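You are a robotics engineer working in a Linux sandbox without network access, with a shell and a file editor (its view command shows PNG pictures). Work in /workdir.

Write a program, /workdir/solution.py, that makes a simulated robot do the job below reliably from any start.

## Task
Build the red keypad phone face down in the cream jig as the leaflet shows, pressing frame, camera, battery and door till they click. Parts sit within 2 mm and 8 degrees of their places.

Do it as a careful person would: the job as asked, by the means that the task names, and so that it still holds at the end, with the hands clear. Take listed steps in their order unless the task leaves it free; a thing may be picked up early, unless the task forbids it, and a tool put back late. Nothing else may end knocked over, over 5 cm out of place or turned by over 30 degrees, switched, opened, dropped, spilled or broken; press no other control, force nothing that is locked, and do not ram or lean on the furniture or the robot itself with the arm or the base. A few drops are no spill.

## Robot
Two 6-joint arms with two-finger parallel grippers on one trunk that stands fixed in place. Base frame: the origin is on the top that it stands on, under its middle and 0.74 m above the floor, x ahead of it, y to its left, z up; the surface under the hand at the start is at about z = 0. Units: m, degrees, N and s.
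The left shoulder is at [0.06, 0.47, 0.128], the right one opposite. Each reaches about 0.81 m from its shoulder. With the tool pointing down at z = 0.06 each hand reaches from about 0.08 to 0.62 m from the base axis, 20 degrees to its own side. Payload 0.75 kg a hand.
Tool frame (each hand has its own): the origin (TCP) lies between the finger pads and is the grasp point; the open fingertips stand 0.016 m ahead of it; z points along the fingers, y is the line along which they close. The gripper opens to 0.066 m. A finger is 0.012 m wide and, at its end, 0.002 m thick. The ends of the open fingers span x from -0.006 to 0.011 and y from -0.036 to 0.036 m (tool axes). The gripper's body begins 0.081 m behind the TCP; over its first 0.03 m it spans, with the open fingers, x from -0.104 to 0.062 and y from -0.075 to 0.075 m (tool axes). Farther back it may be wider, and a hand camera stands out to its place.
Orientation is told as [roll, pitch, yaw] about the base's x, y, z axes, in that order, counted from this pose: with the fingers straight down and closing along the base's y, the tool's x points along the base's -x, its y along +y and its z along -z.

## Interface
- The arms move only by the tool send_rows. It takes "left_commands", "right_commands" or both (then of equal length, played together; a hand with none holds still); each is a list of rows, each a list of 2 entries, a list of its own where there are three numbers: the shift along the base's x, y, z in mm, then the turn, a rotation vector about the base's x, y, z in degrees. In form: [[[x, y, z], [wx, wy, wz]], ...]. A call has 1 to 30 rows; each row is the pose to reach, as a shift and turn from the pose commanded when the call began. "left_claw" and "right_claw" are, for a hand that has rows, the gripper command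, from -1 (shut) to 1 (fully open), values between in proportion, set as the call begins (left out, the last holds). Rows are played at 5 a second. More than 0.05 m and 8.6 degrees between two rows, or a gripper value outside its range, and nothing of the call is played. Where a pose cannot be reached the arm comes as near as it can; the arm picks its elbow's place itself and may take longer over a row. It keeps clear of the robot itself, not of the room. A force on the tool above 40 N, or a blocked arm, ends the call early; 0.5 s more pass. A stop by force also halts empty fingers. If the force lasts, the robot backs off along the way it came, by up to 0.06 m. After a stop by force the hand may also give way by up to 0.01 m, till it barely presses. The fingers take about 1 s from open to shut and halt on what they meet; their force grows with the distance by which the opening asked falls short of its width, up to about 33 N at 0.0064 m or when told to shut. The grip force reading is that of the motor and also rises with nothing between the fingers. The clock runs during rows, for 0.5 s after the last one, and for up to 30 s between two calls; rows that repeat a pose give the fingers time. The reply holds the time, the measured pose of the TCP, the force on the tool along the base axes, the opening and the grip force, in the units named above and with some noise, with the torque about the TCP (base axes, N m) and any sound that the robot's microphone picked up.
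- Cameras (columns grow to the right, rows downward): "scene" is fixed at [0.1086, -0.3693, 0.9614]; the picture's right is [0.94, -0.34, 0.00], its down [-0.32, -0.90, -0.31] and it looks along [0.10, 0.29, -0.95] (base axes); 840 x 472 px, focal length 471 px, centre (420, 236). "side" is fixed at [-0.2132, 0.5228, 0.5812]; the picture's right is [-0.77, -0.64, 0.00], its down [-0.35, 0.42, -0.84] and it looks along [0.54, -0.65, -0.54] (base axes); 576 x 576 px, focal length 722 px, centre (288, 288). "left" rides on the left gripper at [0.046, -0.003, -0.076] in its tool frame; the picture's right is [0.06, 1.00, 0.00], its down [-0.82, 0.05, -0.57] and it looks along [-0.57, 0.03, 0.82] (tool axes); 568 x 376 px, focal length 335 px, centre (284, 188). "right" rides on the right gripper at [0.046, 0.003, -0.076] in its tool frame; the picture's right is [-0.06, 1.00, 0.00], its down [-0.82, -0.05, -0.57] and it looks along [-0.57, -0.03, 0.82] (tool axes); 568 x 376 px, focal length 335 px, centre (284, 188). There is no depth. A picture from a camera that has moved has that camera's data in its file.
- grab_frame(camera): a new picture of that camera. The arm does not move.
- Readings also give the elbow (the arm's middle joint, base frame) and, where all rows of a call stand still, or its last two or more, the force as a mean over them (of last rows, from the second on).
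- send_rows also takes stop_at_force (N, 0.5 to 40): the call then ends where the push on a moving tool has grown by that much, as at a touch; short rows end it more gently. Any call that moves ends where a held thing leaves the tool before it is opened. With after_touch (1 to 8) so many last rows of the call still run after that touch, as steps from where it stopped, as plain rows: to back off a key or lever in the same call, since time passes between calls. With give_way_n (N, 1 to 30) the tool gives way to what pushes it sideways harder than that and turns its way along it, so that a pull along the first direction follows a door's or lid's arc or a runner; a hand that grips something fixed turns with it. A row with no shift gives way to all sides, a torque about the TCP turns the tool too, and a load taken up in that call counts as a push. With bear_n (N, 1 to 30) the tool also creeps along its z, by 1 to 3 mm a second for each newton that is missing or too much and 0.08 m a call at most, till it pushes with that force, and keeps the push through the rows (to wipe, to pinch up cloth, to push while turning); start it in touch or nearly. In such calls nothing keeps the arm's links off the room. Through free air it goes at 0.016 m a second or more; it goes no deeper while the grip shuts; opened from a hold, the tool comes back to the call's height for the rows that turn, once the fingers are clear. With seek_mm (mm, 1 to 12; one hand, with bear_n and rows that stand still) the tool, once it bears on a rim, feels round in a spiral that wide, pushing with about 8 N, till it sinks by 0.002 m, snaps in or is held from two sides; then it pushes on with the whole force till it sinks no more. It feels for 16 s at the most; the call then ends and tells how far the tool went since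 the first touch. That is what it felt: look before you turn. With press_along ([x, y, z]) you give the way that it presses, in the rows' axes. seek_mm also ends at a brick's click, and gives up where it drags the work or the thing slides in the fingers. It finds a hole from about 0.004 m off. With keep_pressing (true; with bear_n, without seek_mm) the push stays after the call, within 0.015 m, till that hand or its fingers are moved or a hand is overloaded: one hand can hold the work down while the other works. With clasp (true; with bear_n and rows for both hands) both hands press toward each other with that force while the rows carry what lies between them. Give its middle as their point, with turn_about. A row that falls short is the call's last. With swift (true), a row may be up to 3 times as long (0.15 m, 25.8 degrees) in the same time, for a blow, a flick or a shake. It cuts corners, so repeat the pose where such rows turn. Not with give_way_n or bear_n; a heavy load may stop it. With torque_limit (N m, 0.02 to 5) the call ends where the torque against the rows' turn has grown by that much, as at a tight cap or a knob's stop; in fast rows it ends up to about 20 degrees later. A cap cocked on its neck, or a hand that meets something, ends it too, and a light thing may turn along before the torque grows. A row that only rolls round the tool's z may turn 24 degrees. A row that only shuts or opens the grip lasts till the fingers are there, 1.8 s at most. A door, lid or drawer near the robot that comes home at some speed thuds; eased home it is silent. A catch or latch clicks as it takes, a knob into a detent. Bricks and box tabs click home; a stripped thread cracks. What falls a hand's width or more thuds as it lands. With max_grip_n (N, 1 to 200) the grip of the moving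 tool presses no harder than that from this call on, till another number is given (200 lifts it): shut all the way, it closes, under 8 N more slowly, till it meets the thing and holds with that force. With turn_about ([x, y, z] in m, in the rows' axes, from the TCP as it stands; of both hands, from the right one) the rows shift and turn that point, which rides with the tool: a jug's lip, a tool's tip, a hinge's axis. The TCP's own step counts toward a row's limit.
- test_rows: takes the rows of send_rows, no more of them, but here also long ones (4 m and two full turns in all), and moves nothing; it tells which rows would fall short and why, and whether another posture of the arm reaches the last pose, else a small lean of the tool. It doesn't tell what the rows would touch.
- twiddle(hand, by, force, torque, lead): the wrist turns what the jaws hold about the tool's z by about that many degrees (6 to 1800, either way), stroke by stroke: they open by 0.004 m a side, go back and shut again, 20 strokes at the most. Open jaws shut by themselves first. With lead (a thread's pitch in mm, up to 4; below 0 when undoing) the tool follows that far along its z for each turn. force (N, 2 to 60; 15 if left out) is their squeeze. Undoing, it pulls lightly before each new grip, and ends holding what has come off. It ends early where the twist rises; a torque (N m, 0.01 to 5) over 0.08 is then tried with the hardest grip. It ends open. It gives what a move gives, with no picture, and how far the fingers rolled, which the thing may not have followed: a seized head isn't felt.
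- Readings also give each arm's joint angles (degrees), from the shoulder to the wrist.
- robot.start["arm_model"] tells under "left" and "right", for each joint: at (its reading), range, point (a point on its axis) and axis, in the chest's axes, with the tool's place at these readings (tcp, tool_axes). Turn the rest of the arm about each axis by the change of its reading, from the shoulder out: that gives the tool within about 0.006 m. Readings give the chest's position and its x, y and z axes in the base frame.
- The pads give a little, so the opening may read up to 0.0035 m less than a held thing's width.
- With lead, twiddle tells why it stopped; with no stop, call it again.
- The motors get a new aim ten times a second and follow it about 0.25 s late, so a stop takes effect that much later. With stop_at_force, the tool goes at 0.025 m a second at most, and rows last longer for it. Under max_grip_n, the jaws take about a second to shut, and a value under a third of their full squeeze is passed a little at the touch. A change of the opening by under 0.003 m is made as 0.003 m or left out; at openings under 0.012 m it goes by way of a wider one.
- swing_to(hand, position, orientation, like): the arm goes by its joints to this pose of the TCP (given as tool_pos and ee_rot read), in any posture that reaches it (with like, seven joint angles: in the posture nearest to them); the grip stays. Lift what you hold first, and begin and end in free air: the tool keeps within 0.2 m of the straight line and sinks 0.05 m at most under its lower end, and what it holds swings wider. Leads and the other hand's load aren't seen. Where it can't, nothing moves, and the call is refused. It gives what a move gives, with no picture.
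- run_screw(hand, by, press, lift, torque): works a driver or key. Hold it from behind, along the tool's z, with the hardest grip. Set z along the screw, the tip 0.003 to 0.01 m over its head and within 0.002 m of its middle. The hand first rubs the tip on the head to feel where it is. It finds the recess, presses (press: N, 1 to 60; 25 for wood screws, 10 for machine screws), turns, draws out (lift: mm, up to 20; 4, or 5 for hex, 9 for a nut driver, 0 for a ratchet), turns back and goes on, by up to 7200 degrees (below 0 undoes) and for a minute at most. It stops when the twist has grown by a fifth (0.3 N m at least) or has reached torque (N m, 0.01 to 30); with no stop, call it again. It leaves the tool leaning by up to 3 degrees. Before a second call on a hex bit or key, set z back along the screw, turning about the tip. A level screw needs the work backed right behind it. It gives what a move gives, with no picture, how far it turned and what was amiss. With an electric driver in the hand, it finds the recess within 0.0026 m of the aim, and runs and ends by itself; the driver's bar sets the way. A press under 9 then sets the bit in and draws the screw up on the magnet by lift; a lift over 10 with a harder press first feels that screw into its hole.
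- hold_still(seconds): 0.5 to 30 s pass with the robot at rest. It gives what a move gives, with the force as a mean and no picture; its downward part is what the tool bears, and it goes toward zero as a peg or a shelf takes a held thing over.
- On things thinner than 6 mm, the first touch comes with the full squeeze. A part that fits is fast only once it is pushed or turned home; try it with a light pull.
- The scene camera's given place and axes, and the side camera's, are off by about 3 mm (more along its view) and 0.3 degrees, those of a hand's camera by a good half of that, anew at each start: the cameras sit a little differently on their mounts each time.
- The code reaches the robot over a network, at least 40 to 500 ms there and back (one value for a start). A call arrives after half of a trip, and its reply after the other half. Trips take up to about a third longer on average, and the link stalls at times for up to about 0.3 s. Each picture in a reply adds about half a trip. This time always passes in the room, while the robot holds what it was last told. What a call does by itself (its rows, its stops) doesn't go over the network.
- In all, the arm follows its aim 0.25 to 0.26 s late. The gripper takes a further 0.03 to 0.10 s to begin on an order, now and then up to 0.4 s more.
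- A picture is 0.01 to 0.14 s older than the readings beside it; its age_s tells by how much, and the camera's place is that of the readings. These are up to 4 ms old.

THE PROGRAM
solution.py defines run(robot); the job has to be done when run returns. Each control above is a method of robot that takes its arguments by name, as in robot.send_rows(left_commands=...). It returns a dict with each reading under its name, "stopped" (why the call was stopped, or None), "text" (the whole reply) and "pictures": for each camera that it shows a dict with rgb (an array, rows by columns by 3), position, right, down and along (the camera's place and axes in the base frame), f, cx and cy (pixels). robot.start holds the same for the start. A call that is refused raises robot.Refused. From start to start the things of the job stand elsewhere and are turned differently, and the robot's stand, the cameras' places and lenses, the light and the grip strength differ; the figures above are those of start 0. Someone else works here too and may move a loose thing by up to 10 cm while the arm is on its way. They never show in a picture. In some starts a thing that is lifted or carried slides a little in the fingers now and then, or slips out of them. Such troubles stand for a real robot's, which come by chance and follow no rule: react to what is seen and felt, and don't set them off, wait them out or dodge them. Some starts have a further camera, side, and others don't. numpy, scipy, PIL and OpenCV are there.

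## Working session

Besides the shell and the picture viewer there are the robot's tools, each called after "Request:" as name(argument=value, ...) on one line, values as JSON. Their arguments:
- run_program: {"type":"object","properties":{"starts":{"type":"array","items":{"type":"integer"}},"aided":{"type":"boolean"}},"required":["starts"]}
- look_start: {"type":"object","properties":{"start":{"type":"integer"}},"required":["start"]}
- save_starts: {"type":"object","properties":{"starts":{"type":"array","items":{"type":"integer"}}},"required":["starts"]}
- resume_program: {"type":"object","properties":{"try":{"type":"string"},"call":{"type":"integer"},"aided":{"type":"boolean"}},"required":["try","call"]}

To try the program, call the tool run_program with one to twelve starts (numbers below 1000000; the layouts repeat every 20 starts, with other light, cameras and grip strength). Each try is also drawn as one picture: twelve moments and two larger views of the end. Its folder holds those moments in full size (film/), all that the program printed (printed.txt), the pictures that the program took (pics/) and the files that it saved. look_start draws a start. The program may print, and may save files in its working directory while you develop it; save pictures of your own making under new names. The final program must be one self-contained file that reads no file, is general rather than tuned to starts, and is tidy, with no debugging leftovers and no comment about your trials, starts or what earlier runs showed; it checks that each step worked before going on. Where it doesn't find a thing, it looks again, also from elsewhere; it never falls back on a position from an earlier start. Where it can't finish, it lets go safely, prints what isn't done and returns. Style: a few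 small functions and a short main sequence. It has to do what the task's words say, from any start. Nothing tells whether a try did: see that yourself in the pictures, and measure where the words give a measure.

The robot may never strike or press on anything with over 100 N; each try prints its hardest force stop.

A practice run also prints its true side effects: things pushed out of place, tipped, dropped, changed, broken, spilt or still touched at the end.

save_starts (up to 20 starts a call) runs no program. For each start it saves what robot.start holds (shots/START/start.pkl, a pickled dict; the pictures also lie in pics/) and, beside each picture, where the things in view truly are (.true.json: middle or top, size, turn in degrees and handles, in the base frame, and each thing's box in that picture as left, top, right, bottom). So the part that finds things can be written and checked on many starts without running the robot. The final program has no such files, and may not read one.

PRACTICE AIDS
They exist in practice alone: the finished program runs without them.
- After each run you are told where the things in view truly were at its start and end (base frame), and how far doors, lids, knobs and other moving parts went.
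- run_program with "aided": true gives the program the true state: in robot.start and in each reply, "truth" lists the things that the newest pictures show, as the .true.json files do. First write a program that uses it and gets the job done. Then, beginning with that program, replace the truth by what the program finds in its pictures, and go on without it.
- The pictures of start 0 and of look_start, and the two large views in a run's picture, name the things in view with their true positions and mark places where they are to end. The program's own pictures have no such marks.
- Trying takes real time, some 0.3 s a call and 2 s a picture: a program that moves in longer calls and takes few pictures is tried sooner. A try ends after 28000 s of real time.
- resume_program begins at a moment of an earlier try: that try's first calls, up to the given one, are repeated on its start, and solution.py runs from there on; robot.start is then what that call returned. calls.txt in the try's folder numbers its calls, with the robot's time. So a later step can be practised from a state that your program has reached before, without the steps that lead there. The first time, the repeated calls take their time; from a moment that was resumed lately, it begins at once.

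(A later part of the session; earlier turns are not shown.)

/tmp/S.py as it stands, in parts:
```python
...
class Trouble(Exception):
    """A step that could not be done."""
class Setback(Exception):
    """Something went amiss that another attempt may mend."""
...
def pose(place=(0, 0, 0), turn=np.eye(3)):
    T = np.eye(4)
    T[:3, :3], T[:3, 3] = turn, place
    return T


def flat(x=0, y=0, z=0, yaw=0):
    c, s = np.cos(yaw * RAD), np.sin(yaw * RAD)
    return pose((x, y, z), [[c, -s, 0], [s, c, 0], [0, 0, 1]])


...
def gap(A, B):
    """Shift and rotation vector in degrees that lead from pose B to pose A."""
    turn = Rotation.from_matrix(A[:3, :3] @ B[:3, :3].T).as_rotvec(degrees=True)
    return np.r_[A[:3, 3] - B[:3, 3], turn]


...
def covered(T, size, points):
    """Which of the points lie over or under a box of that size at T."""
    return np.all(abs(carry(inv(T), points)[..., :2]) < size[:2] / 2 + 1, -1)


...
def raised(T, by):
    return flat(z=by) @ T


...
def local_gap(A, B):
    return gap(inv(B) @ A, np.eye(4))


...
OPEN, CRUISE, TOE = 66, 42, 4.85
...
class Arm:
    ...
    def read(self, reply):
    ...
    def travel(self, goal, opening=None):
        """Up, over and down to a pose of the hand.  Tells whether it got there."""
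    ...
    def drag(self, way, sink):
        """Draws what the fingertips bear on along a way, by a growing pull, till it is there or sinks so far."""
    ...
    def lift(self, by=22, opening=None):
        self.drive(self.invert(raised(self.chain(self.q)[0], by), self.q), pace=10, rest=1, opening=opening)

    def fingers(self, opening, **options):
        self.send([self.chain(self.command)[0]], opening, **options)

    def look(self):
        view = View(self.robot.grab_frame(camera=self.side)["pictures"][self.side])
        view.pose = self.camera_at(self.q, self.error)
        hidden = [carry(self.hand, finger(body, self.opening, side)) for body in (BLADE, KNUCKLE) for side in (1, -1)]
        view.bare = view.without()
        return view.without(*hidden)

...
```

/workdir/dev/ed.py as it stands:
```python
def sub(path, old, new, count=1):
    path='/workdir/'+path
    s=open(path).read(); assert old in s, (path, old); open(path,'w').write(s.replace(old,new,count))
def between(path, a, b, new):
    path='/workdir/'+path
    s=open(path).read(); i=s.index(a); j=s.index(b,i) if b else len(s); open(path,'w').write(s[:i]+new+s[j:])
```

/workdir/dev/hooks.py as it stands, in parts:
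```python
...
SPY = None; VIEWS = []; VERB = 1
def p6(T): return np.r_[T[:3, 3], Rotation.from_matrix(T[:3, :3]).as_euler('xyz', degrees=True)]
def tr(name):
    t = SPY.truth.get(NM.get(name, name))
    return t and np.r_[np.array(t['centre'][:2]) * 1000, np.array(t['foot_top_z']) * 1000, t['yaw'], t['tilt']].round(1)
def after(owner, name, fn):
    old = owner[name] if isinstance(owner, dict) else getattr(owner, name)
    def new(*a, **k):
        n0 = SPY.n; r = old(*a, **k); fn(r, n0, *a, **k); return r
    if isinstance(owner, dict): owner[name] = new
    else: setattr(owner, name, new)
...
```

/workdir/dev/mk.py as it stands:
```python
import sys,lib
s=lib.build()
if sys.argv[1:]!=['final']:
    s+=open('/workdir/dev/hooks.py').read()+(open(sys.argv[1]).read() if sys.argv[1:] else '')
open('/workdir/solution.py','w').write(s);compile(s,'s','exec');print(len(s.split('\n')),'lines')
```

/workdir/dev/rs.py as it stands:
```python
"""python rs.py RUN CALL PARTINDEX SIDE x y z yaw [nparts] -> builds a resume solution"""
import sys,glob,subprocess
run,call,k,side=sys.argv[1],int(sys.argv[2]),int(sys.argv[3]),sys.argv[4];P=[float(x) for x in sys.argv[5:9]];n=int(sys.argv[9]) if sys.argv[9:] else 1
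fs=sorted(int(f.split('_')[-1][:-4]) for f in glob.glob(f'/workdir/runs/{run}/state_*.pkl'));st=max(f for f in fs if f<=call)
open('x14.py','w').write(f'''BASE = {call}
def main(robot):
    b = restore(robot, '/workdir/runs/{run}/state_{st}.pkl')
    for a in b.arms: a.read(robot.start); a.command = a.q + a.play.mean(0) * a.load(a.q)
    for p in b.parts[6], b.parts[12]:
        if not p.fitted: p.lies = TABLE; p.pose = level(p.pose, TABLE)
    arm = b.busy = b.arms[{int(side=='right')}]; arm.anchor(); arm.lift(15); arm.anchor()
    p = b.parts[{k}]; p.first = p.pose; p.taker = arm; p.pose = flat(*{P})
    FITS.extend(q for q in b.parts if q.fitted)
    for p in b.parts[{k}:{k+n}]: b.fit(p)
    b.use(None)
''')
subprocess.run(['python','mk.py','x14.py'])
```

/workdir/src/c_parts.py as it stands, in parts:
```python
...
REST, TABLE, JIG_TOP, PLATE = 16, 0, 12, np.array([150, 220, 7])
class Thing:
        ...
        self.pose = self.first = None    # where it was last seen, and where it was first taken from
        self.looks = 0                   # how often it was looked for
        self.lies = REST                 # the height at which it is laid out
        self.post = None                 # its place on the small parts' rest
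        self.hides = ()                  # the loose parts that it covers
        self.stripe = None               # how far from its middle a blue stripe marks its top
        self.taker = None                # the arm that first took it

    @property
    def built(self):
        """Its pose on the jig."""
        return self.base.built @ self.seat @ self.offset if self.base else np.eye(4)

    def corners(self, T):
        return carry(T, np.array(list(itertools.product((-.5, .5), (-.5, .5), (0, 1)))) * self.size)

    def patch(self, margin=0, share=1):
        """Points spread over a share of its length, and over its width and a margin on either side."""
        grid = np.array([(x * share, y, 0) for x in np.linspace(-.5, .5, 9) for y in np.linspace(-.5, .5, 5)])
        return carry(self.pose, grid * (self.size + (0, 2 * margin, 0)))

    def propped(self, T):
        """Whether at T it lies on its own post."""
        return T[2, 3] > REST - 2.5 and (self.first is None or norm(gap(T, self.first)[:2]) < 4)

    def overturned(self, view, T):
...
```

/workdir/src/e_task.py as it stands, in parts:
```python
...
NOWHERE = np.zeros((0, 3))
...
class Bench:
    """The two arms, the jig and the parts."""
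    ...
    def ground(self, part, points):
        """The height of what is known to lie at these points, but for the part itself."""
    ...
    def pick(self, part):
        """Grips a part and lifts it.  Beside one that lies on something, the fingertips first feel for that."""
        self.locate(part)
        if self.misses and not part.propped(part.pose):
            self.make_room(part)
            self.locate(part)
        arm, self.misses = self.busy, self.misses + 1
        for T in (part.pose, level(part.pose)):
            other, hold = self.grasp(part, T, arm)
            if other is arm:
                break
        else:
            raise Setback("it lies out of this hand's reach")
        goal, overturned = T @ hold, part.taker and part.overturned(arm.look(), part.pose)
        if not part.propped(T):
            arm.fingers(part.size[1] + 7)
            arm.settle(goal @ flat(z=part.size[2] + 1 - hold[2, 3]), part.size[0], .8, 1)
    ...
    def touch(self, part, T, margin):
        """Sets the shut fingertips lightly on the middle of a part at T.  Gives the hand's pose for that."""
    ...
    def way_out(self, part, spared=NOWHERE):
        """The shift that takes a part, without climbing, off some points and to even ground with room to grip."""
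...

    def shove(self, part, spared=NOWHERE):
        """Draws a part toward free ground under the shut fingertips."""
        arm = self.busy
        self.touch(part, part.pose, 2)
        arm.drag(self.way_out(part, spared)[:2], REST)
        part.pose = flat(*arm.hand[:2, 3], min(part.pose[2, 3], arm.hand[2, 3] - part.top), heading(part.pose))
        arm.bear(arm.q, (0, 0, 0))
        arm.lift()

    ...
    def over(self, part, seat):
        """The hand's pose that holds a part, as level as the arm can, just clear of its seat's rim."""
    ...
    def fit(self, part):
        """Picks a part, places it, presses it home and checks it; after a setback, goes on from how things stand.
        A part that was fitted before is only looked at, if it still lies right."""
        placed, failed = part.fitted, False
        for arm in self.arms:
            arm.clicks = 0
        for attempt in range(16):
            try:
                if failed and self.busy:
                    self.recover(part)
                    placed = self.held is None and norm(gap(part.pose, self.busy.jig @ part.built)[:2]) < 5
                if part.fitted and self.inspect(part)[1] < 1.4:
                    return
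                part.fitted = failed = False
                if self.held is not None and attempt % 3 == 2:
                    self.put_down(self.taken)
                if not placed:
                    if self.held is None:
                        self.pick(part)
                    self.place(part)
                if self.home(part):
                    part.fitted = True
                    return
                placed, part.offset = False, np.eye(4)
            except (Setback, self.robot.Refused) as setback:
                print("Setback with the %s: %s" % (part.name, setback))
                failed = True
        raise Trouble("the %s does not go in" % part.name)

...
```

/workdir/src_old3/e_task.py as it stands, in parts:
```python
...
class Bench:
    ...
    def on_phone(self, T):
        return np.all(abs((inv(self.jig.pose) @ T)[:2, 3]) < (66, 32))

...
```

```bash
cd /workdir/runs; for r in 04[5-9]* 05*; do grep -E "located|drag|shoved|Setback|picked" $r/printed.txt | awk -v r=$r '/located/ {loc=$0} /drag/ {d=$0} /shoved/ {print r, substr(loc,1,130), "|", d, "|", $3, $4; getline n; getline n2; print "        -> " substr(n,1,110) " / " substr(n2,1,70)}'; done | sed 's/  */ /g' | cut -c1-260 | head -120
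```

```text
048_start50 located #341 circuit board left [303.89 20.51 6.97 -90.54] true [311. 24. 0. 16. -90. 19.] | drag [ 29.89 -18.21] 29 [ 32.37 -17.03 -0.1 ] | battery door
 -> located #389 circuit board left [303.99 20.41 7.13 -90.67] true [311. 24. 0. 16. -90. 19.] / Setback with the circuit board: the fingers missed it
048_start50 located #411 circuit board left [307.29 19.67 6.37 -90.56] true [314. 24. 0. 15. -90. 17.] | drag [22.88 38.75] 22 [25.84 39.91 -5.86] | circuit board
 -> located #452 circuit board left [330.6 55.32 0.32 -93.36] true [337. 59. 0. 3. -93. 0.] / picked #459 width 42.2 force 8.2 hold [ 0.14 0. -0.64 0. -0.1 
049_start45 located #389 middle frame left [302.79 23.76 10.8 -91.44] true [306. 25. 0. 25. -90. 21.] | drag [ 37.9 -39.85] 29 [ 40.24 -40.45 -8.33] | middle frame
 -> located #436 middle frame right [336.15 -8.27 0.44 -90.25] true [337. -5. 0. 9. -89. 0.] / picked #449 width 47.3 force 15.3 hold [ -0.03 -0. -3.05 0. 
049_start46 located #186 display right [215.87 -7.16 17.15 -83.05] true [215. -6. 13. 23. -83. 8.] | drag [-7.87 64.52] 25 [-12.81 50.33 -19.33] | display [202.74
 -> located #302 keymat left [186.84 193.28 16.29 -75.83] true [188. 196. 16. 19. -76. 0.] / picked #309 width 35.5 force 6.7 hold [ 0.26 0. 0.23 0. -0.13 
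049_start46 located #866 display right [210.87 -63.46 19.06 88.91] true [206. 44. 0. 18. -90. 22.] | drag [-74.99 1.43] 15 [-84.74 0.8 -15.59] | display [125.74
 -> located #925 display right [209.68 -23.11 19.56 -89.61] true [206. 44. 0. 18. -90. 22.] / Setback with the display: the fingers missed it
049_start46 located #941 display right [209.62 -23.72 19.79 -90.52] true [206. 44. 0. 18. -90. 22.] | drag [-73.99 -41.84] 13 [-7.07 -1.78 -1.4 ] | display [201.78
 -> located #1018 display right [206.75 42.78 8.04 -89.79] true [206. 44. 0. 18. -90. 22.] / picked #1025 width 33.5 force 7.7 hold [ 0.47 0. 5.7 0. -
049_start46 located #1105 circuit board right [257.82 22.41 7.74 -88.7 ] true [257. 24. 0. 18. -89. 21.] | drag [10.36 10.84] 18 [16.14 11.39 -4.77] | circuit board
 -> located #1142 circuit board right [261.35 24.87 6.91 -87.58] true [261. 27. 0. 17. -88. 19.] / Setback with the circuit board: the fingers do not get round it
049_start46 located #1161 circuit board right [261.29 24.92 7.24 -87.7 ] true [261. 27. 0. 17. -88. 19.] | drag [ 6.97 13.28] 13 [ 7.72 14.42 -7.56] | circuit board
 -> located #1189 circuit board right [270.97 39.77 0.22 -86.68] true [270. 42. 0. 3. -86. 0.] / Setback with the circuit board: the fingers missed it
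049_start46 located #1203 circuit board right [266.81 37.86 0.36 -86.87] true [266. 40. 0. 3. -87. 0.] | drag [12.56 8.2 ] 14 [14.57 8.37 0.07] | circuit board
 -> located #1235 circuit board right [281.21 45.57 0.2 -86.26] true [280. 48. 0. 3. -86. 0.] / picked #1253 width 42.3 force 8.6 hold [ 0.05 0. -0.46 0. 
049_start46 located #1339 middle frame right [283.95 -67.23 0.66 -90.69] true [283. -65. 0. 9. -90. 0.] | drag [ 6.76 24.07] 20 [ 5.86 25.59 0.19] | middle frame
 -> located #1373 middle frame right [289.9 -41.45 0.65 -90.99] true [289. -39. 0. 9. -91. 0.] / picked #1385 width 47.2 force 14.5 hold [ 1.77 -0. -2.2 0. 
049_start50 located #314 circuit board left [304.8 53.9 7.43 -88.94] true [308. 63. 0. 18. -88. 21.] | drag [ 29.84 -18.29] 26 [ 32.45 -18.44 0. ] | battery door
 -> located #362 circuit board left [304.67 54.1 7.65 -88.96] true [308. 63. 0. 18. -88. 21.] / Setback with the circuit board: the fingers do not get round it
049_start50 located #379 circuit board left [304.71 54.04 7.87 -88.9 ] true [308. 63. 0. 18. -88. 21.] | drag [25. 0.48] 21 [26.56 2.39 -7.89] | circuit board
 -> located #416 circuit board left [307.97 55.84 6.93 -89.92] true [312. 65. 0. 16. -89. 18.] / Setback with the circuit board: the fingers missed it
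049_start50 located #437 circuit board left [308.56 55.17 6.93 -89.89] true [312. 65. 0. 16. -89. 18.] | drag [24.14 6.52] 15 [24.78 8.5 -8.98] | circuit board
 -> located #470 circuit board left [311.27 57.69 6.06 -90.54] true [315. 67. 0. 15. -90. 17.] / Setback with the circuit board: the fingers do not get round it
049_start50 located #488 circuit board left [311.4 57.77 6.33 -90.51] true [315. 67. 0. 15. -90. 17.] | drag [ 21.54 -12.69] 20 [ 22.9 -12.57 -5.85] | circuit board
 -> located #523 circuit board left [335.09 43.98 0.28 -92.03] true [338. 53. 0. 3. -91. 0.] / Setback with the circuit board: the fingers do not get round it
049_start50 located #562 circuit board left [335.24 43.86 0.36 -91.98] true [338. 53. 0. 3. -91. 0.] | drag [ 33.18 -11.13] 25 [ 34.52 -10.34 0.08] | battery door
 -> located #603 circuit board left [335.26 43.81 0.3 -92.03] true [338. 53. 0. 3. -91. 0.] / picked #611 width 42.2 force 7.3 hold [ 0.72 0. -0.67 0. 0.01 
050_start45 located #1157 SIM card right [ 287.24 -238.43 8.46 -109.02] true [ 291. -237. 8. 9. -107. 180.] | drag [ 8.15 23.63] 18 [ 7.58 25.45 0.23] | SIM card
 -> located #1192 SIM card right [ 293.88 -214.69 8.65 -107.55] true [ 298. -212. 8. 9. -107. 180.] / Setback with the SIM card: it lay upside down
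050_start45 located #1325 SIM card right [ 299.51 -242.5 8.21 -108.68] true [ 304. -240. 8. 9. -108. 180.] | drag [ 8.01 23.68] 20 [ 7.45 26.24 0.27] | SIM card
 -> located #1359 SIM card right [ 306.03 -216.31 8.45 -110.09] true [ 310. -214. 8. 9. -109. 180.] / Setback with the SIM card: the fingers do not get round it
050_start45 located #1394 SIM card right [ 308.29 -214.6 8.48 -110.21] true [ 312. -212. 8. 9. -109. 180.] | drag [12.09 32.85] 26 [12.42 33.93 -0. ] | SIM card
 -> located #1434 SIM card right [ 320.39 -181.03 8.61 -111.07] true [ 324. -178. 8. 9. -110. 180.] / Setback with the SIM card: it lay upside down
053_start45 located #688 SIM card right [ -4.69 -98.71 0.97 41.86] true [ -2. -101. 0. 1. 43. 0.] | drag [ 90.28 -29.59] 42 [ 92.63 -28.5 -0.12] | SIM card
 -> located #747 SIM card right [ 87.83 -128.94 0.65 52.06] true [ 91. -130. 0. 1. 53. 0.] / picked #757 width 14.6 force 3.3 hold [ -0.54 0. -0.19 0. -
054_start45 located #685 SIM card right [ 16.45 -146.47 1.02 -85.07] true [ 19. -149. 0. 1. -84. 0.] | drag [14.94 1.29] 14 [17.27 -0.26 -0.34] | SIM card
 -> located #714 SIM card right [ 34.32 -147.6 1.1 -79.68] true [ 37. -150. 0. 1. -79. 0.] / Setback with the SIM card: the fingers do not get round it
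054_start45 located #727 SIM card right [ 34.19 -147.13 0.26 -79.66] true [ 37. -150. 0. 1. -79. 0.] | drag [13.56 6.42] 15 [15.84 4.84 0.29] | SIM card
 -> located #759 SIM card right [ 49.65 -143.13 0.12 -74.16] true [ 53. -145. 0. 1. -73. 0.] / Setback with the SIM card: the fingers do not get round it
054_start45 located #773 SIM card right [ 49.78 -143.4 0.67 -74.34] true [ 53. -145. 0. 1. -73. 0.] | drag [12.9 7.65] 14 [14.83 6.57 -0.16] | SIM card
 -> located #802 SIM card right [ 64.68 -137.3 0.72 -69.34] true [ 68. -139. 0. 1. -68. 0.] / Setback with the SIM card: the fingers do not get round it
054_start45 located #816 SIM card right [ 64.65 -137.52 0.85 -69.33] true [ 68. -139. 0. 1. -68. 0.] | drag [12.19 8.75] 13 [15.18 8.21 0.1 ] | SIM card
 -> located #845 SIM card right [ 80.2 -128.75 0.73 -65.81] true [ 83. -130. 0. 1. -65. 0.] / Setback with the SIM card: the fingers do not get round it
054_start45 located #858 SIM card right [ 80.17 -128.69 0.74 -65.86] true [ 83. -130. 0. 1. -65. 0.] | drag [11.63 9.47] 14 [15.23 10.86 -0.15] | SIM card
 -> located #888 SIM card right [ 95.46 -118.43 1.03 -62.41] true [ 98. -119. 0. 1. -62. 0.] / Setback with the SIM card: it lay upside down
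056_start68 located #293 circuit board left [316.94 -50.89 5.47 -84.01] true [323. -47. 0. 9. -83. 8.] | drag [-5.74 54.7 ] 38 [-4.92 53.06 -0.84] | circuit board
 -> located #356 circuit board left [313.23 0.23 2.43 -83.54] true [318. 6. 0. 8. -82. 6.] / Setback with the circuit board: the fingers missed it
056_start68 located #371 circuit board left [312.92 0.23 2.57 -81.48] true [317. 6. 0. 8. -80. 6.] | drag [-5.99 13.75] 14 [-6.19 16.05 -2.21] | circuit board
 -> located #356 circuit board left [313.23 0.23 2.43 -83.54] true [318. 6. 0. 8. -82. 6.] / Setback with the circuit board: the fingers missed it
056_start70 located #491 SIM card right [ 301.63 -71.83 0.8 -178.87] true [ 297. -74. 0. 1. -179. 180.] | drag [14.41 4.17] 15 [17.05 3.32 0.34] | SIM card
 -> located #520 SIM card right [ 319.47 -68.23 1.2 -177.97] true [ 315. -71. 0. 1. -178. 180.] / Setback with the SIM card: it lay upside down
056_start72 located #300 circuit board left [299.18 -9.5 9.37 -99.35] true [ 296. -6. 8. 12. -100. 1.] | drag [-14.8 2.44] 12 [-17.8 2.84 -0.14] | circuit board
 -> located #328 circuit board left [281.06 -5.7 8.63 -98.7 ] true [278. -2. 8. 12. -99. 1.] / Setback with the circuit board: the fingers do not get round it
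056_start72 located #342 circuit board left [280.6 -5.47 8.89 -98.4 ] true [278. -2. 8. 12. -99. 1.] | drag [ 9.32 11.75] 11 [10.57 12.67 -0.56] | circuit board
 -> located #369 circuit board left [ 291.58 8.05 8.5 -100.41] true [ 289. 12. 8. 11. -101. 0.] / Setback with the circuit board: the fingers do not get round it
056_start72 located #383 circuit board left [291.09 8.41 8.21 -99.87] true [ 288. 12. 8. 11. -100. 0.] | drag [-14.08 -5.16] 12 [-17.74 -4.71 -1.36] | circuit board
 -> located #414 circuit board left [275.86 3.99 6.22 -99.22] true [274. 8. 0. 14. -99. 6.] / picked #421 width 42.3 force 7.7 hold [ 2.72 -0. 4.46 0. 11.34 
056_start72 located #599 middle frame right [ 307.71 -78.93 0.43 -104.2 ] true [ 304. -74. 0. 9. -104. 0.] | drag [ 13.02 -21.34] 17 [ 14.99 -21.44 0.27] | battery door
 -> located #630 middle frame right [ 307.76 -78.9 0.17 -104.05] true [ 304. -74. 0. 9. -104. 0.] / picked #641 width 47.1 force 14.7 hold [ -0.45 0. -1.91 0. 
057_start68 located #280 circuit board left [296.4 -46.88 11.12 -83.77] true [302. -42. 3. 22. -83. 15.] | drag [34.82 -3.53] 22 [ 37.69 3.16 -14.12] | middle frame
 -> located #317 circuit board left [312.31 -47.46 5.83 -84.32] true [318. -42. 0. 15. -83. 16.] / Setback with the circuit board: the fingers missed it
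057_start68 located #339 circuit board left [312.17 -47.04 6.36 -84.29] true [318. -42. 0. 15. -83. 16.] | drag [ 19.45 -51.44] 40 [ 19.72 -53.6 -6.2 ] | circuit board
 -> located #395 circuit board left [ 333.72 -101.16 -0.33 -88.42] true [341. -95. 0. 3. -87. 0.] / picked #405 width 42.0 force 8.7 hold [-0.14 0. -2.31 0. 14.6 
057_start68 located #446 circuit board right [300.68 -90.73 10.76 -69.16] true [308. -87. -1. 24. -69. 14.] | drag [ 38.06 -52.69] 28 [ 41.38 -53.85 -8.98] | circuit board
 -> located #491 circuit board right [ 334.53 -135.42 0.66 -71.99] true [ 341. -132. 0. 3. -72. 0.] / picked #502 width 42.2 force 8.8 hold [ 0.2 0. 0.17 0. 
058_start68 located #280 circuit board left [296.51 -46.87 11.1 -83.9 ] true [302. -42. 3. 22. -83. 15.] | drag [31.86 14.5 ] 21 [35.35 17.49 -0.22] | middle frame
 -> located #317 circuit board left [302.56 -44.57 7.8 -86.25] true [309. -39. 0. 18. -85. 21.] / Setback with the circuit board: the fingers missed it
058_start68 located #339 circuit board left [302.55 -44.75 7.59 -86.28] true [309. -39. 0. 18. -85. 21.] | drag [15.5 31.38] 22 [18. 33.22 -8.24] | circuit board
 -> located #376 circuit board left [313.14 -15.92 0.22 -86.62] true [318. -10. 0. 3. -85. 0.] / picked #386 width 42.2 force 8.6 hold [15.99 0. -4.56 0. 11.44 
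058_start68 located #415 circuit board left [315.46 -26.66 0.19 -62.96] true [321. -21. 0. 3. -62. 0.] | drag [32.23 13.65] 20 [32.94 15.94 -0.13] | middle frame
 -> located #451 circuit board left [315.44 -26.53 0.47 -62.99] true [321. -21. 0. 3. -62. 0.] / Setback with the circuit board: the arm does not follow
058_start68 located #463 circuit board left [315.5 -26.64 0.35 -62.98] true [321. -21. 0. 3. -62. 0.] | drag [14.67 3.12] 11 [15.71 5.08 -0.05] | circuit board
 -> located #491 circuit board left [332.8 -20.11 0.37 -64.44] true [338. -14. 0. 3. -63. 0.] / picked #503 width 42.2 force 7.7 hold [ 0.76 0. -1.77 0. 14.73 
059_start105 located #452 SIM card right [262.32 5.62 22.52 -97.06] true [259. 1. 21. 24. -97. 4.] | drag [64.51 -7.98] 18 [ 64.69 -23.13 -11.3 ] | SIM card
 -> located #489 SIM card right [263.18 0.74 23.21 -92.27] true [260. -3. 22. 24. -91. 3.] / Setback with the SIM card: the fingers missed it
059_start105 located #506 SIM card right [263.07 0.58 22.98 -92.09] true [260. -4. 21. 24. -91. 5.] | drag [-62.13 19.1 ] 19 [-15.74 4.56 -0.79] | SIM card
 -> located #541 SIM card right [253.47 4.18 23.38 -91.09] true [250. 0. 23. 23. -90. 0.] / Setback with the SIM card: the fingers missed it
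059_start105 located #557 SIM card right [253.11 4.21 23. -90.46] true [250. -1. 21. 24. -90. 9.] | drag [-53.01 14.66] 12 [-6.72 2.41 -0.74] | SIM card
 -> located #585 SIM card right [253.25 5. 23.22 -90.72] true [250. 0. 21. 25. -90. 9.] / Setback with the SIM card: it slipped
059_start105 located #618 SIM card right [253.2 5.54 22.77 -90.71] true [250. 1. 22. 24. -90. 6.] | drag [-52.95 14.89] 12 [-4.37 1.66 -0.34] | SIM card
 -> located #645 SIM card right [253.46 6.36 22.91 -90.65] true [250. 2. 22. 23. -90. 0.] / Setback with the SIM card: the fingers missed it
059_start105 located #660 SIM card right [253.47 5.74 22.86 -90.64] true [250. 1. 21. 24. -90. 9.] | drag [-52.96 14.83] 13 [-66.59 16.86 -5.65] | SIM card
 -> located #696 SIM card right [263.74 6.51 22.37 -91.37] true [260. 2. 21. 24. -91. 4.] / Setback with the SIM card: the fingers missed it
059_start105 located #713 SIM card right [263.11 5.8 22.78 -91.47] true [260. 1. 21. 24. -91. 4.] | drag [-62.33 18.42] 15 [-15.43 4.79 0.06] | SIM card
 -> located #743 SIM card right [253.89 9.16 23.51 -91.39] true [250. 4. 23. 23. -91. 0.] / Setback with the SIM card: the fingers missed it
059_start105 located #761 SIM card right [253.12 8.43 23.17 -90.26] true [250. 4. 21. 24. -90. 9.] | drag [-53.06 14.48] 13 [-6.02 2.35 -0.74] | SIM card
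 -> located #788 SIM card right [253.69 9.46 23.13 -91.26] true [250. 5. 23. 23. -90. 0.] / Setback with the SIM card: the fingers missed it
059_start105 located #803 SIM card right [253.59 9.21 25.17 -91.3 ] true [250. 4. 24. 26. -91. 3.] | drag [-52.79 15.44] 12 [-6.14 2.33 -1.05] | SIM card
 -> located #829 SIM card right [253.75 10.41 22.95 -92.02] true [250. 6. 23. 23. -91. 0.] / Setback with the SIM card: the fingers missed it
059_start105 located #846 SIM card right [252.87 9. 25.08 -90.64] true [249. 4. 24. 25. -90. 3.] | drag [-52.96 14.83] 13 [-5.29 2. -1.02] | SIM card
 -> located #874 SIM card right [253.45 9.99 23.19 -91.33] true [250. 5. 22. 23. -90. 0.] / Setback with the SIM card: the fingers missed it
059_start105 located #892 SIM card right [253.15 9.3 23.03 -90.49] true [250. 5. 21. 24. -90. 9.] | drag [-53. 14.69] 13 [-6.07 2.19 -0.3 ] | SIM card
 -> located #920 SIM card right [253.7 9.92 23.21 -90.7 ] true [250. 5. 23. 23. -90. 0.] / Setback with the SIM card: the fingers missed it
059_start105 located #937 SIM card right [252.21 8.49 24.92 -91.49] true [249. 4. 24. 25. -91. 3.] | drag [-52.74 15.61] 15 [-73.73 17.99 -12.7 ] | SIM card
 -> located #975 SIM card right [257.45 7.45 23.97 -98.41] true [254. 3. 23. 26. -98. 5.] / Setback with the SIM card: the fingers missed it
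059_start105 located #992 SIM card right [257.71 6.48 24.11 -98.4 ] true [254. 2. 23. 26. -97. 5.] | drag [-59.65 25.82] 12 [-66.35 21.25 -13.07] | SIM card
 -> located #1019 SIM card right [198.28 25.77 10.19 -91.99] true [194. 20. 9. 12. -91. 3.] / Setback with the SIM card: the fingers missed it
```

```bash
cd /workdir; ls runs/059_start105/pics | sed -n '1,400p' | tr '\n' ' ' | cut -c1-1500; echo; awk '/FIT.* loudspeaker/,0' runs/059_start105/printed.txt | cut -c1-160 | sed -n '90,130p'
```

```text
000_left.json 000_left.png 000_right.json 000_right.png 000_scene.json 000_scene.png 000_side.json 000_side.png 006_scene.json 006_scene.png 009_right.json 009_right.png 011_right.json 011_right.png 014_right.json 014_right.png 016_right.json 016_right.png 019_right.json 019_right.png 021_right.json 021_right.png 024_right.json 024_right.png 027_right.json 027_right.png 031_right.json 031_right.png 034_right.json 034_right.png 039_left.json 039_left.png 042_left.json 042_left.png 044_left.json 044_left.png 047_left.json 047_left.png 050_left.json 050_left.png 052_left.json 052_left.png 055_left.json 055_left.png 058_left.json 058_left.png 062_left.json 062_left.png 065_left.json 065_left.png 067_left.json 067_left.png 071_left.json 071_left.png 078_left.json 078_left.png 086_left.json 086_left.png 091_left.json 091_left.png 1001_right.json 1001_right.png 1003_right.json 1003_right.png 101_left.json 101_left.png 1029_right.json 1029_right.png 1033_left.json 1033_left.png 1037_right.json 1037_right.png 103_left.json 103_left.png 1040_right.json 1040_right.png 1041_right.json 1041_right.png 1054_right.json 1054_right.png 1057_right.json 1057_right.png 1059_right.json 1059_right.png 107_left.json 107_left.png 1082_right.json 1082_right.png 1085_right.json 1085_right.png 1086_right.json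 1086_right.png 116_left.json 116_left.png 122_left.json 122_left.png 126_left.json 126_left.png 137_left.json 137_left.png 139_left.json 139_left.png 142_left.json 142_left.png 154_left.json 154_le

   rec #693 SIM card 0.98 [264.84   6.67  20.67  -0.1   -0.38 -89.78]
   rec #696 SIM card 0.98 [263.73   6.97  21.15  -0.08  -2.04 -91.6 ]
   tri 1.00 [263.74   6.51  22.37  -1.13  -4.   -91.37]
 located #696 SIM card right [263.74   6.51  22.37 -91.37] true [260.   2.  21.  24. -91.   4.]
   settle True 3 calls [ 0.57 -0.64  0.24  0.02  0.05 -0.05]
Setback with the SIM card: the fingers missed it
   rec #710 SIM card 1.00 [264.79   6.25  20.92  -0.32  -0.55 -89.73]
   rec #713 SIM card 1.00 [263.08   6.21  21.58  -0.13  -2.15 -91.64]
   tri 1.00 [263.11   5.8   22.78  -1.41  -4.24 -91.47]
 located #713 SIM card right [263.11   5.8   22.78 -91.47] true [260.   1.  21.  24. -91.   4.]
   rec #716 battery door None None
   settle True 2 calls [ 0.    0.65  0.58 -0.02 -0.06  0.25]
   drag [-62.33  18.42] 15 [-15.43   4.79   0.06]
 shoved #738 SIM card [246.43   9.59  22.68 -91.47]
   rec #740 SIM card 0.98 [254.48   9.11  22.82  -1.     0.18 -91.26]
   rec #743 SIM card 1.00 [253.89   9.22  23.36  -0.79  -0.85 -91.38]
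   tri 0.96 [253.89   9.16  23.51  -1.68  -1.09 -91.39]
 located #743 SIM card right [253.89   9.16  23.51 -91.39] true [250.   4.  23.  23. -91.   0.]
   settle True 4 calls [-0.13  0.34  0.48  0.1   0.17 -0.15]
Setback with the SIM card: the fingers missed it
   rec #758 SIM card 0.94 [253.98   8.54  22.72   0.73   0.42 -89.73]
   rec #761 SIM card 0.85 [253.09   8.66  22.54   1.25  -0.05 -90.39]
   tri 0.87 [253.12   8.43  23.17   1.15  -0.57 -90.26]
 located #761 SIM card right [253.12   8.43  23.17 -90.26] true [250.   4.  21.  24. -90.   9.]
   rec #764 battery door None None
   settle True 1 calls [ 0.05  0.51  0.11 -0.02  0.02  0.11]
   drag [-53.06  14.48] 13 [-6.02  2.35 -0.74]
 shoved #783 SIM card [245.99  10.4   21.98 -90.26]
   rec #785 SIM card 0.98 [254.09   9.54  22.66  -0.86   0.18 -90.9 ]
   rec #788 SIM card 1.00 [253.69   9.45  23.11  -0.65  -0.83 -91.2 ]
   tri 0.98 [253.69   9.46  23.13  -1.36  -1.01 -91.26]
 located #788 SIM card right [253.69   9.46  23.13 -91.26] true [250.   5.  23.  23. -90.   0.]
   settle True 1 calls [ 0.32 -0.17  0.92  0.07 -0.07 -0.15]
Setback with the SIM card: the fingers missed it
   rec #800 SIM card 1.00 [252.67   9.38  24.21  -1.75   0.1  -92.09]
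   rec #803 SIM card 1.00 [253.62   9.35  24.79  -1.83  -0.74 -91.46]
   tri 1.00 [253.59   9.21  25.17  -2.43  -1.15 -91.3 ]
 located #803 SIM card right [253.59   9.21  25.17 -91.3 ] true [250.   4.  24.  26. -91.   3.]
   rec #806 battery door None None
   settle True 1 calls [-0.31  0.19  0.21 -0.01 -0.04 -0.09]
   drag [-52.79  15.44] 12 [-6.14  2.33 -1.05]
```

```bash
cd /workdir/dev; cat y1.py; grep -n "base.built" ../src/*.py; grep -h "SLIP\|left the tool" ../runs/0{45,47,56,59}*/printed.txt | grep Setback | sed 's/Setback with the //; s/the held.*//' | sort | uniq -c
```

```text
# deliberate drops during the carry
VERB=1
RNG=np.random.default_rng(); DROPPED=set(); SHARE=.8
_place=Bench.place
def place(s,p):
    if p.name in DROPPED or RNG.uniform()>SHARE or not p.long: DROPPED.add(p.name); return _place(s,p)
    DROPPED.add(p.name); arm=s.busy
    goal=raised(s.over(p, arm.jig @ p.base.built @ p.seat), 10)
    a,b=[arm.joints(raised(T,max(0,CRUISE-T[2,3]))) for T in (arm.hand,goal)]
    f=RNG.uniform(.05,1); L=norm(gap(arm.hand,goal)[:2])
    arm.drive(a,a+f*(b-a)); H=arm.hand
    arm.fingers(min(OPEN,arm.opening+5))
    arm.drive(a+min(1,f+RNG.uniform(10,40)/L)*(b-a)); arm.look()
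    print('DROP #%d'%SPY.n,p.name,'f %.2f'%f,p6(H@s.held)[[0,1,2,5]],'true',tr(p.name))
    raise Setback('dropped on purpose')
Bench.place=place
_fit=Bench.fit
def fit(s,p):
    try: _fit(s,p)
    except Trouble as t:
        print('TROUBLE',t)
        if not p.long or p.name in('display','keymat','SIM card','battery'): p.fitted=True; p.offset=np.eye(4); s.held=None
        else: raise
Bench.fit=fit
after(Bench,'examine',lambda r,n0,s,p,lead: r or print('   examine failed #%d'%SPY.n,p6(lead)[[0,1,2,5]],'true',tr(p.name)))
_locate=Bench.locate
def locate(s,p):
    global N0
    N0=SPY.n; return _locate(s,p)
Bench.locate=locate
_ex=Bench.examine
def examine(s,p,lead):
    if SPY.n-N0>70: raise Trouble('looked too long for the '+p.name)
    return _ex(s,p,lead)
Bench.examine=examine
../src/c_parts.py:29:        return self.base.built @ self.seat @ self.offset if self.base else np.eye(4)
../src/e_task.py:345:        return view.pose @ predict(x)[0] @ part.base.built @ part.seat
../src/e_task.py:370:        arm.travel(raised(self.over(part, arm.jig @ part.base.built @ part.seat), 10))
../src/e_task.py:388:        seat = arm.jig @ part.base.built @ part.seat
      1 SIM card: stopped in row 1 (right hand): 
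      2 SIM card: stopped in row 12 (right hand): 
      1 SIM card: stopped in row 13 (right hand): 
      1 SIM card: stopped in row 4 (right hand): 
      2 SIM card: stopped in row 9 (right hand): 
      1 battery door: stopped in row 5 (left hand): 
      1 battery door: stopped in row 9 (left hand): 
      1 battery: stopped in row 10 (right hand): 
      1 battery: stopped in row 3 (right hand): 
      1 circuit board: stopped in row 10 (left hand): 
      1 circuit board: stopped in row 11 (left hand): 
      1 circuit board: stopped in row 6 (right hand): 
      1 circuit board: stopped in row 8 (left hand): 
      1 front housing: stopped in row 3 (left hand): 
      1 front housing: stopped in row 7 (left hand): 
      1 middle frame: stopped in row 10 (left hand): 
      1 middle frame: stopped in row 12 (right hand): 
      1 middle frame: stopped in row 6 (right hand): 
```

```bash
cd /workdir/dev; python - <<'E'
from ed import *
sub('src/c_parts.py','''    @property
    def built(self):
        """Its pose on the jig."""
        return self.base.built @ self.seat @ self.offset if self.base else np.eye(4)
''','''    @property
    def due(self):
        """Its seat's pose on the jig."""
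        return self.base.built @ self.seat

    @property
    def built(self):
        """Its own pose on the jig."""
        return self.due @ self.offset if self.base else np.eye(4)
''')
import re
p='/workdir/src/e_task.py';s=open(p).read();s=s.replace('part.base.built @ part.seat','part.due');open(p,'w').write(s)
sub('src/e_task.py','''    def shove(self, part, spared=NOWHERE):
        """Draws a part toward free ground under the shut fingertips."""
        arm = self.busy
        self.touch(part, part.pose, 2)
        arm.drag(self.way_out(part, spared)[:2], REST)
''','''    def on_phone(self, part):
        return covered(self.busy.jig, self.parts[0].size, part.pose[:3, 3])

    def shove(self, part, spared=NOWHERE):
        """Draws a part under the shut fingertips: to its seat if it lies on the phone, else toward free ground."""
        arm = self.busy
        self.touch(part, part.pose, 2)
        if self.on_phone(part):
            way = gap(arm.jig @ part.due, part.pose)
            arm.drag(way[:2], abs(way[2]) + 1.5)
        else:
            arm.drag(self.way_out(part, spared)[:2], REST)
''')
sub('src/e_task.py','''        self.locate(part)
        if self.misses and not part.propped(part.pose):
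''','''        self.locate(part)
        if self.misses and self.on_phone(part):
            self.misses = 0
            self.shove(part)
            raise Setback("it could only be drawn toward its seat")
        if self.misses and not part.propped(part.pose):
''')
sub('src/e_task.py','''        placed, failed = part.fitted, False
''','''        placed, failed, self.misses = part.fitted, False, 0
''')
E
cat > y2.py <<'E'
# deliberate drops onto the phone
VERB=1
RNG=np.random.default_rng(); DROPPED=set(); SHARE=.75
_place=Bench.place
def place(s,p):
    if p.name in DROPPED or RNG.uniform()>SHARE or not p.long: DROPPED.add(p.name); return _place(s,p)
    DROPPED.add(p.name); arm=s.busy
    a,r=RNG.uniform(0,2*np.pi),RNG.uniform(5,22)
    goal=raised(s.over(p, flat(r*np.cos(a),r*np.sin(a)) @ arm.jig @ p.due @ flat(yaw=RNG.normal(0,7))), RNG.uniform(8,16))
    arm.travel(goal); H=arm.hand
    arm.fingers(min(OPEN,arm.opening+5)); arm.lift(15); arm.look()
    print('DROP #%d'%SPY.n,p.name,local_gap(H@s.held,arm.jig@p.due)[[0,1,2,5]],'true',tr(p.name))
    raise Setback('dropped on purpose')
Bench.place=place
_fit=Bench.fit
def fit(s,p):
    try: _fit(s,p)
    except Trouble as t:
        print('TROUBLE',t)
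        if not p.long or p.name in('display','keymat','SIM card','battery'): p.fitted=True; p.offset=np.eye(4); s.held=None
        else: raise
Bench.fit=fit
after(Bench,'examine',lambda r,n0,s,p,lead: r or print('   examine failed #%d'%SPY.n,p6(lead)[[0,1,2,5]],'true',tr(p.name)))
_locate=Bench.locate
def locate(s,p):
    global N0
    N0=SPY.n; return _locate(s,p)
Bench.locate=locate
_ex=Bench.examine
def examine(s,p,lead):
    if SPY.n-N0>70: raise Trouble('looked too long for the '+p.name)
    return _ex(s,p,lead)
Bench.examine=examine
E
python rs.py 059_start105 425 10 right 262 6 22 -97 3
```

```text
1407 lines
```

Request:
resume_program(try="059_start105", call=425, aided=true)

```text
start 105: the program ran to its end; ended at 965 s after 123 calls; force stops 0; side effects: none; picture: runs/060_start105/film.png
truly, at the start (base frame, m): front housing middle [0.232, 0.215, 0.02], turned -89.0 degrees; rubber keymat middle [0.31, 0.253, 0.018], turned -89.0 degrees; display module middle [0.311, 0.177, 0.018], turned -89.0 degrees; keypad circuit board middle [0.39, 0.217, 0.017], turned -89.0 degrees; loudspeaker middle [0.321, -0.142, 0.018], turned -107.0 degrees; vibration motor middle [0.305, -0.195, 0.018], turned -107.0 degrees; sim card middle [0.29, -0.243, 0.016], turned -107.0 degrees; middle frame middle [0.353, 0.044, 0.005], turned -89.0 degrees; camera module middle [0.221, -0.216, 0.019], turned -107.0 degrees; keypad battery middle [0.381, -0.213, 0.019], turned -107.0 degrees; battery door middle [0.441, 0.045, 0.004], turned -107.0 degrees; housing parts rest middle [0.312, 0.216, 0.008], turned -89.0 degrees; small parts rest middle [0.314, -0.192, 0.008], turned -107.0 degrees; button cap middle [0.34, 0.365, 0.015],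 turned -90.0 degrees; torch module middle [0.29, 0.365, 0.014], turned -90.0 degrees; port cover middle [0.395, 0.365, 0.02], turned -90.0 degrees
truly, at the end (base frame, m): front housing middle [0.26, 0.01, 0.016], turned -90.0 degrees; display module middle [0.26, -0.011, 0.015], turned -90.0 degrees; loudspeaker middle [0.25, 0.051, 0.024], turned -101.0 degrees; sim card middle [0.26, 0.01, 0.022], turned -90.0 degrees; middle frame middle [0.26, 0.01, 0.02], turned -90.0 degrees; keypad battery middle [0.26, 0.01, 0.025], turned -90.0 degrees; battery door middle [0.26, 0.01, 0.025], turned -90.0 degrees; charge indicator middle [0.235, 0.365, 0.014], turned -90.0 degrees; torch module middle [0.29, 0.365, 0.014], turned -90.0 degrees; spring plate middle [0.24, 0.46, 0.018], turned -90.0 degrees; button cap middle [0.34, 0.365, 0.015], turned -90.0 degrees; copper contact plate middle [0.318, 0.46, 0.021], turned -90.0 degrees; circuit parts rest middle [0.318, 0.425, 0.008], turned -90.0 degrees; port cover middle [0.395, 0.365, 0.02], turned -90.0 degrees; charging board middle [0.396, 0.46, 0.021], turned -90.0 degrees; housing parts rest middle [0.312, 0.216, 0.008], turned -89.0 degrees
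```

```bash
cd /workdir; cat runs/060*/printed.txt | cut -c1-170 | grep -v "rec #\|settle" | head -50
```

```text
   tri 0.89 [262.08   6.29  22.29  -3.83  -4.18 -97.97]
 located #433 SIM card right [262.08   6.29  22.29 -97.97] true [258.   2.  21.  24. -98.   4.]
 picked #443 width 14.4 force 7.2 hold [ -0.2    0.    -0.38   0.    -0.41 180.  ]
   aim #445 0.97 hold [  -4.84   -0.11   -0.25   -0.01    3.39 -179.97] on seat [ 4.38 -0.94 13.07  0.03  3.83  0.08] base [ 0.46 -0.36  0.02] true [259.   5.  34.  37. -
   aim #450 1.00 hold [ -4.96  -0.07  -0.12  -0.01   3.64 179.94] on seat [-0.05 -0.16  2.3   0.02  0.28 -0.44] base [ 0.52 -0.39  0.02] true [259.  10.  24.  25. -90.   
 inspect #455 miss 0.25 1.00 1.00 [-0.16 -0.14 -0.54] true [259.  10.  21.  22. -90.   0.]
 press #462 height -0.20 F 3
 inspect #464 miss 0.25 1.00 1.00 [-0.25  0.01 -0.42] true [260.  10.  21.  22. -90.   0.]
FIT #464 t814 SIM card
   tri 1.00 [ 380.74 -210.41   16.12   -0.04   -0.21 -108.04]
 located #469 battery right [ 380.74 -210.41   16.12 -108.04] true [ 380. -213.   16.   21. -107.    0.]
 picked #474 width 33.3 force 12.2 hold [ -0.23   0.     0.63   0.     0.02 180.  ]
   aim #476 0.88 hold [  -0.22   -0.03    0.82   -0.03    0.08 -179.96] on seat [-0.19 -0.9  17.15 -0.21 -0.08  0.25] base [ 0.47 -0.35  0.05] true [259.  10.  40.  45. -
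   aim #484 0.91 hold [  -0.26   -0.06    0.91    0.03   -0.04 -180.  ] on seat [ 0.31 -0.15  8.57 -0.01 -0.22  0.09] base [ 0.45 -0.35  0.07] true [260.  10.  31.  37. -
 inspect #488 miss 0.13 1.00 1.00 [-0.09 -0.12  0.03] true [260.  10.  24.  29. -90.   0.]
   ! #495 send_rows None ['heard: snap']
 press #497 height -0.12 F 8
 inspect #499 miss 0.23 1.00 1.00 [-0.23 -0.01  0.05] true [260.  10.  23.  28. -90.   0.]
FIT #499 t873 battery
   tri 0.00 [ 408.93   73.93   18.3     3.24    2.78 -105.06]
   tri 0.92 [ 393.28   65.73    1.2    -0.01    0.15 -107.28]
 located #511 battery door left [ 393.28   65.73    1.2  -107.28] true [ 390.   61.    0.    8. -107.    0.]
 picked #520 width 47.4 force 12.1 hold [ 0.59 -0.   -1.84  0.   -0.11  0.  ]
   aim #522 0.95 hold [ 0.55 -0.   -2.23  0.13  0.19  0.09] on seat [ 0.88 -2.47 16.74  0.17  0.23 -0.34] base [ 0.52 -0.37  0.05] true [257.   9.  38.  46. -90.   0.]
   aim #528 0.97 hold [ 0.73  0.01 -2.28  0.07  0.04  0.07] on seat [ 0.21  0.05  7.52  0.11 -0.2  -0.05] base [ 0.52 -0.37  0.05] true [260.  10.  29.  37. -90.   0.]
 inspect #532 miss 0.23 0.93 0.93 [-0.23  0.02 -0.  ] true [260.  10.  23.  31. -90.   0.]
   ! #542 send_rows None ['heard: snap']
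 press #544 height -0.01 F 12
 inspect #546 miss 0.52 0.94 0.94 [-0.52 -0.08 -0.  ] true [260.  10.  21.  29. -90.   0.]
FIT #546 t960 battery door
calls 548 sim 965.2 real 292 cpu 13 fitted 13                                                                                                                             
```

```bash
cd /workdir/dev; python mk.py y2.py; nproc
```

```text
1429 lines
2
```

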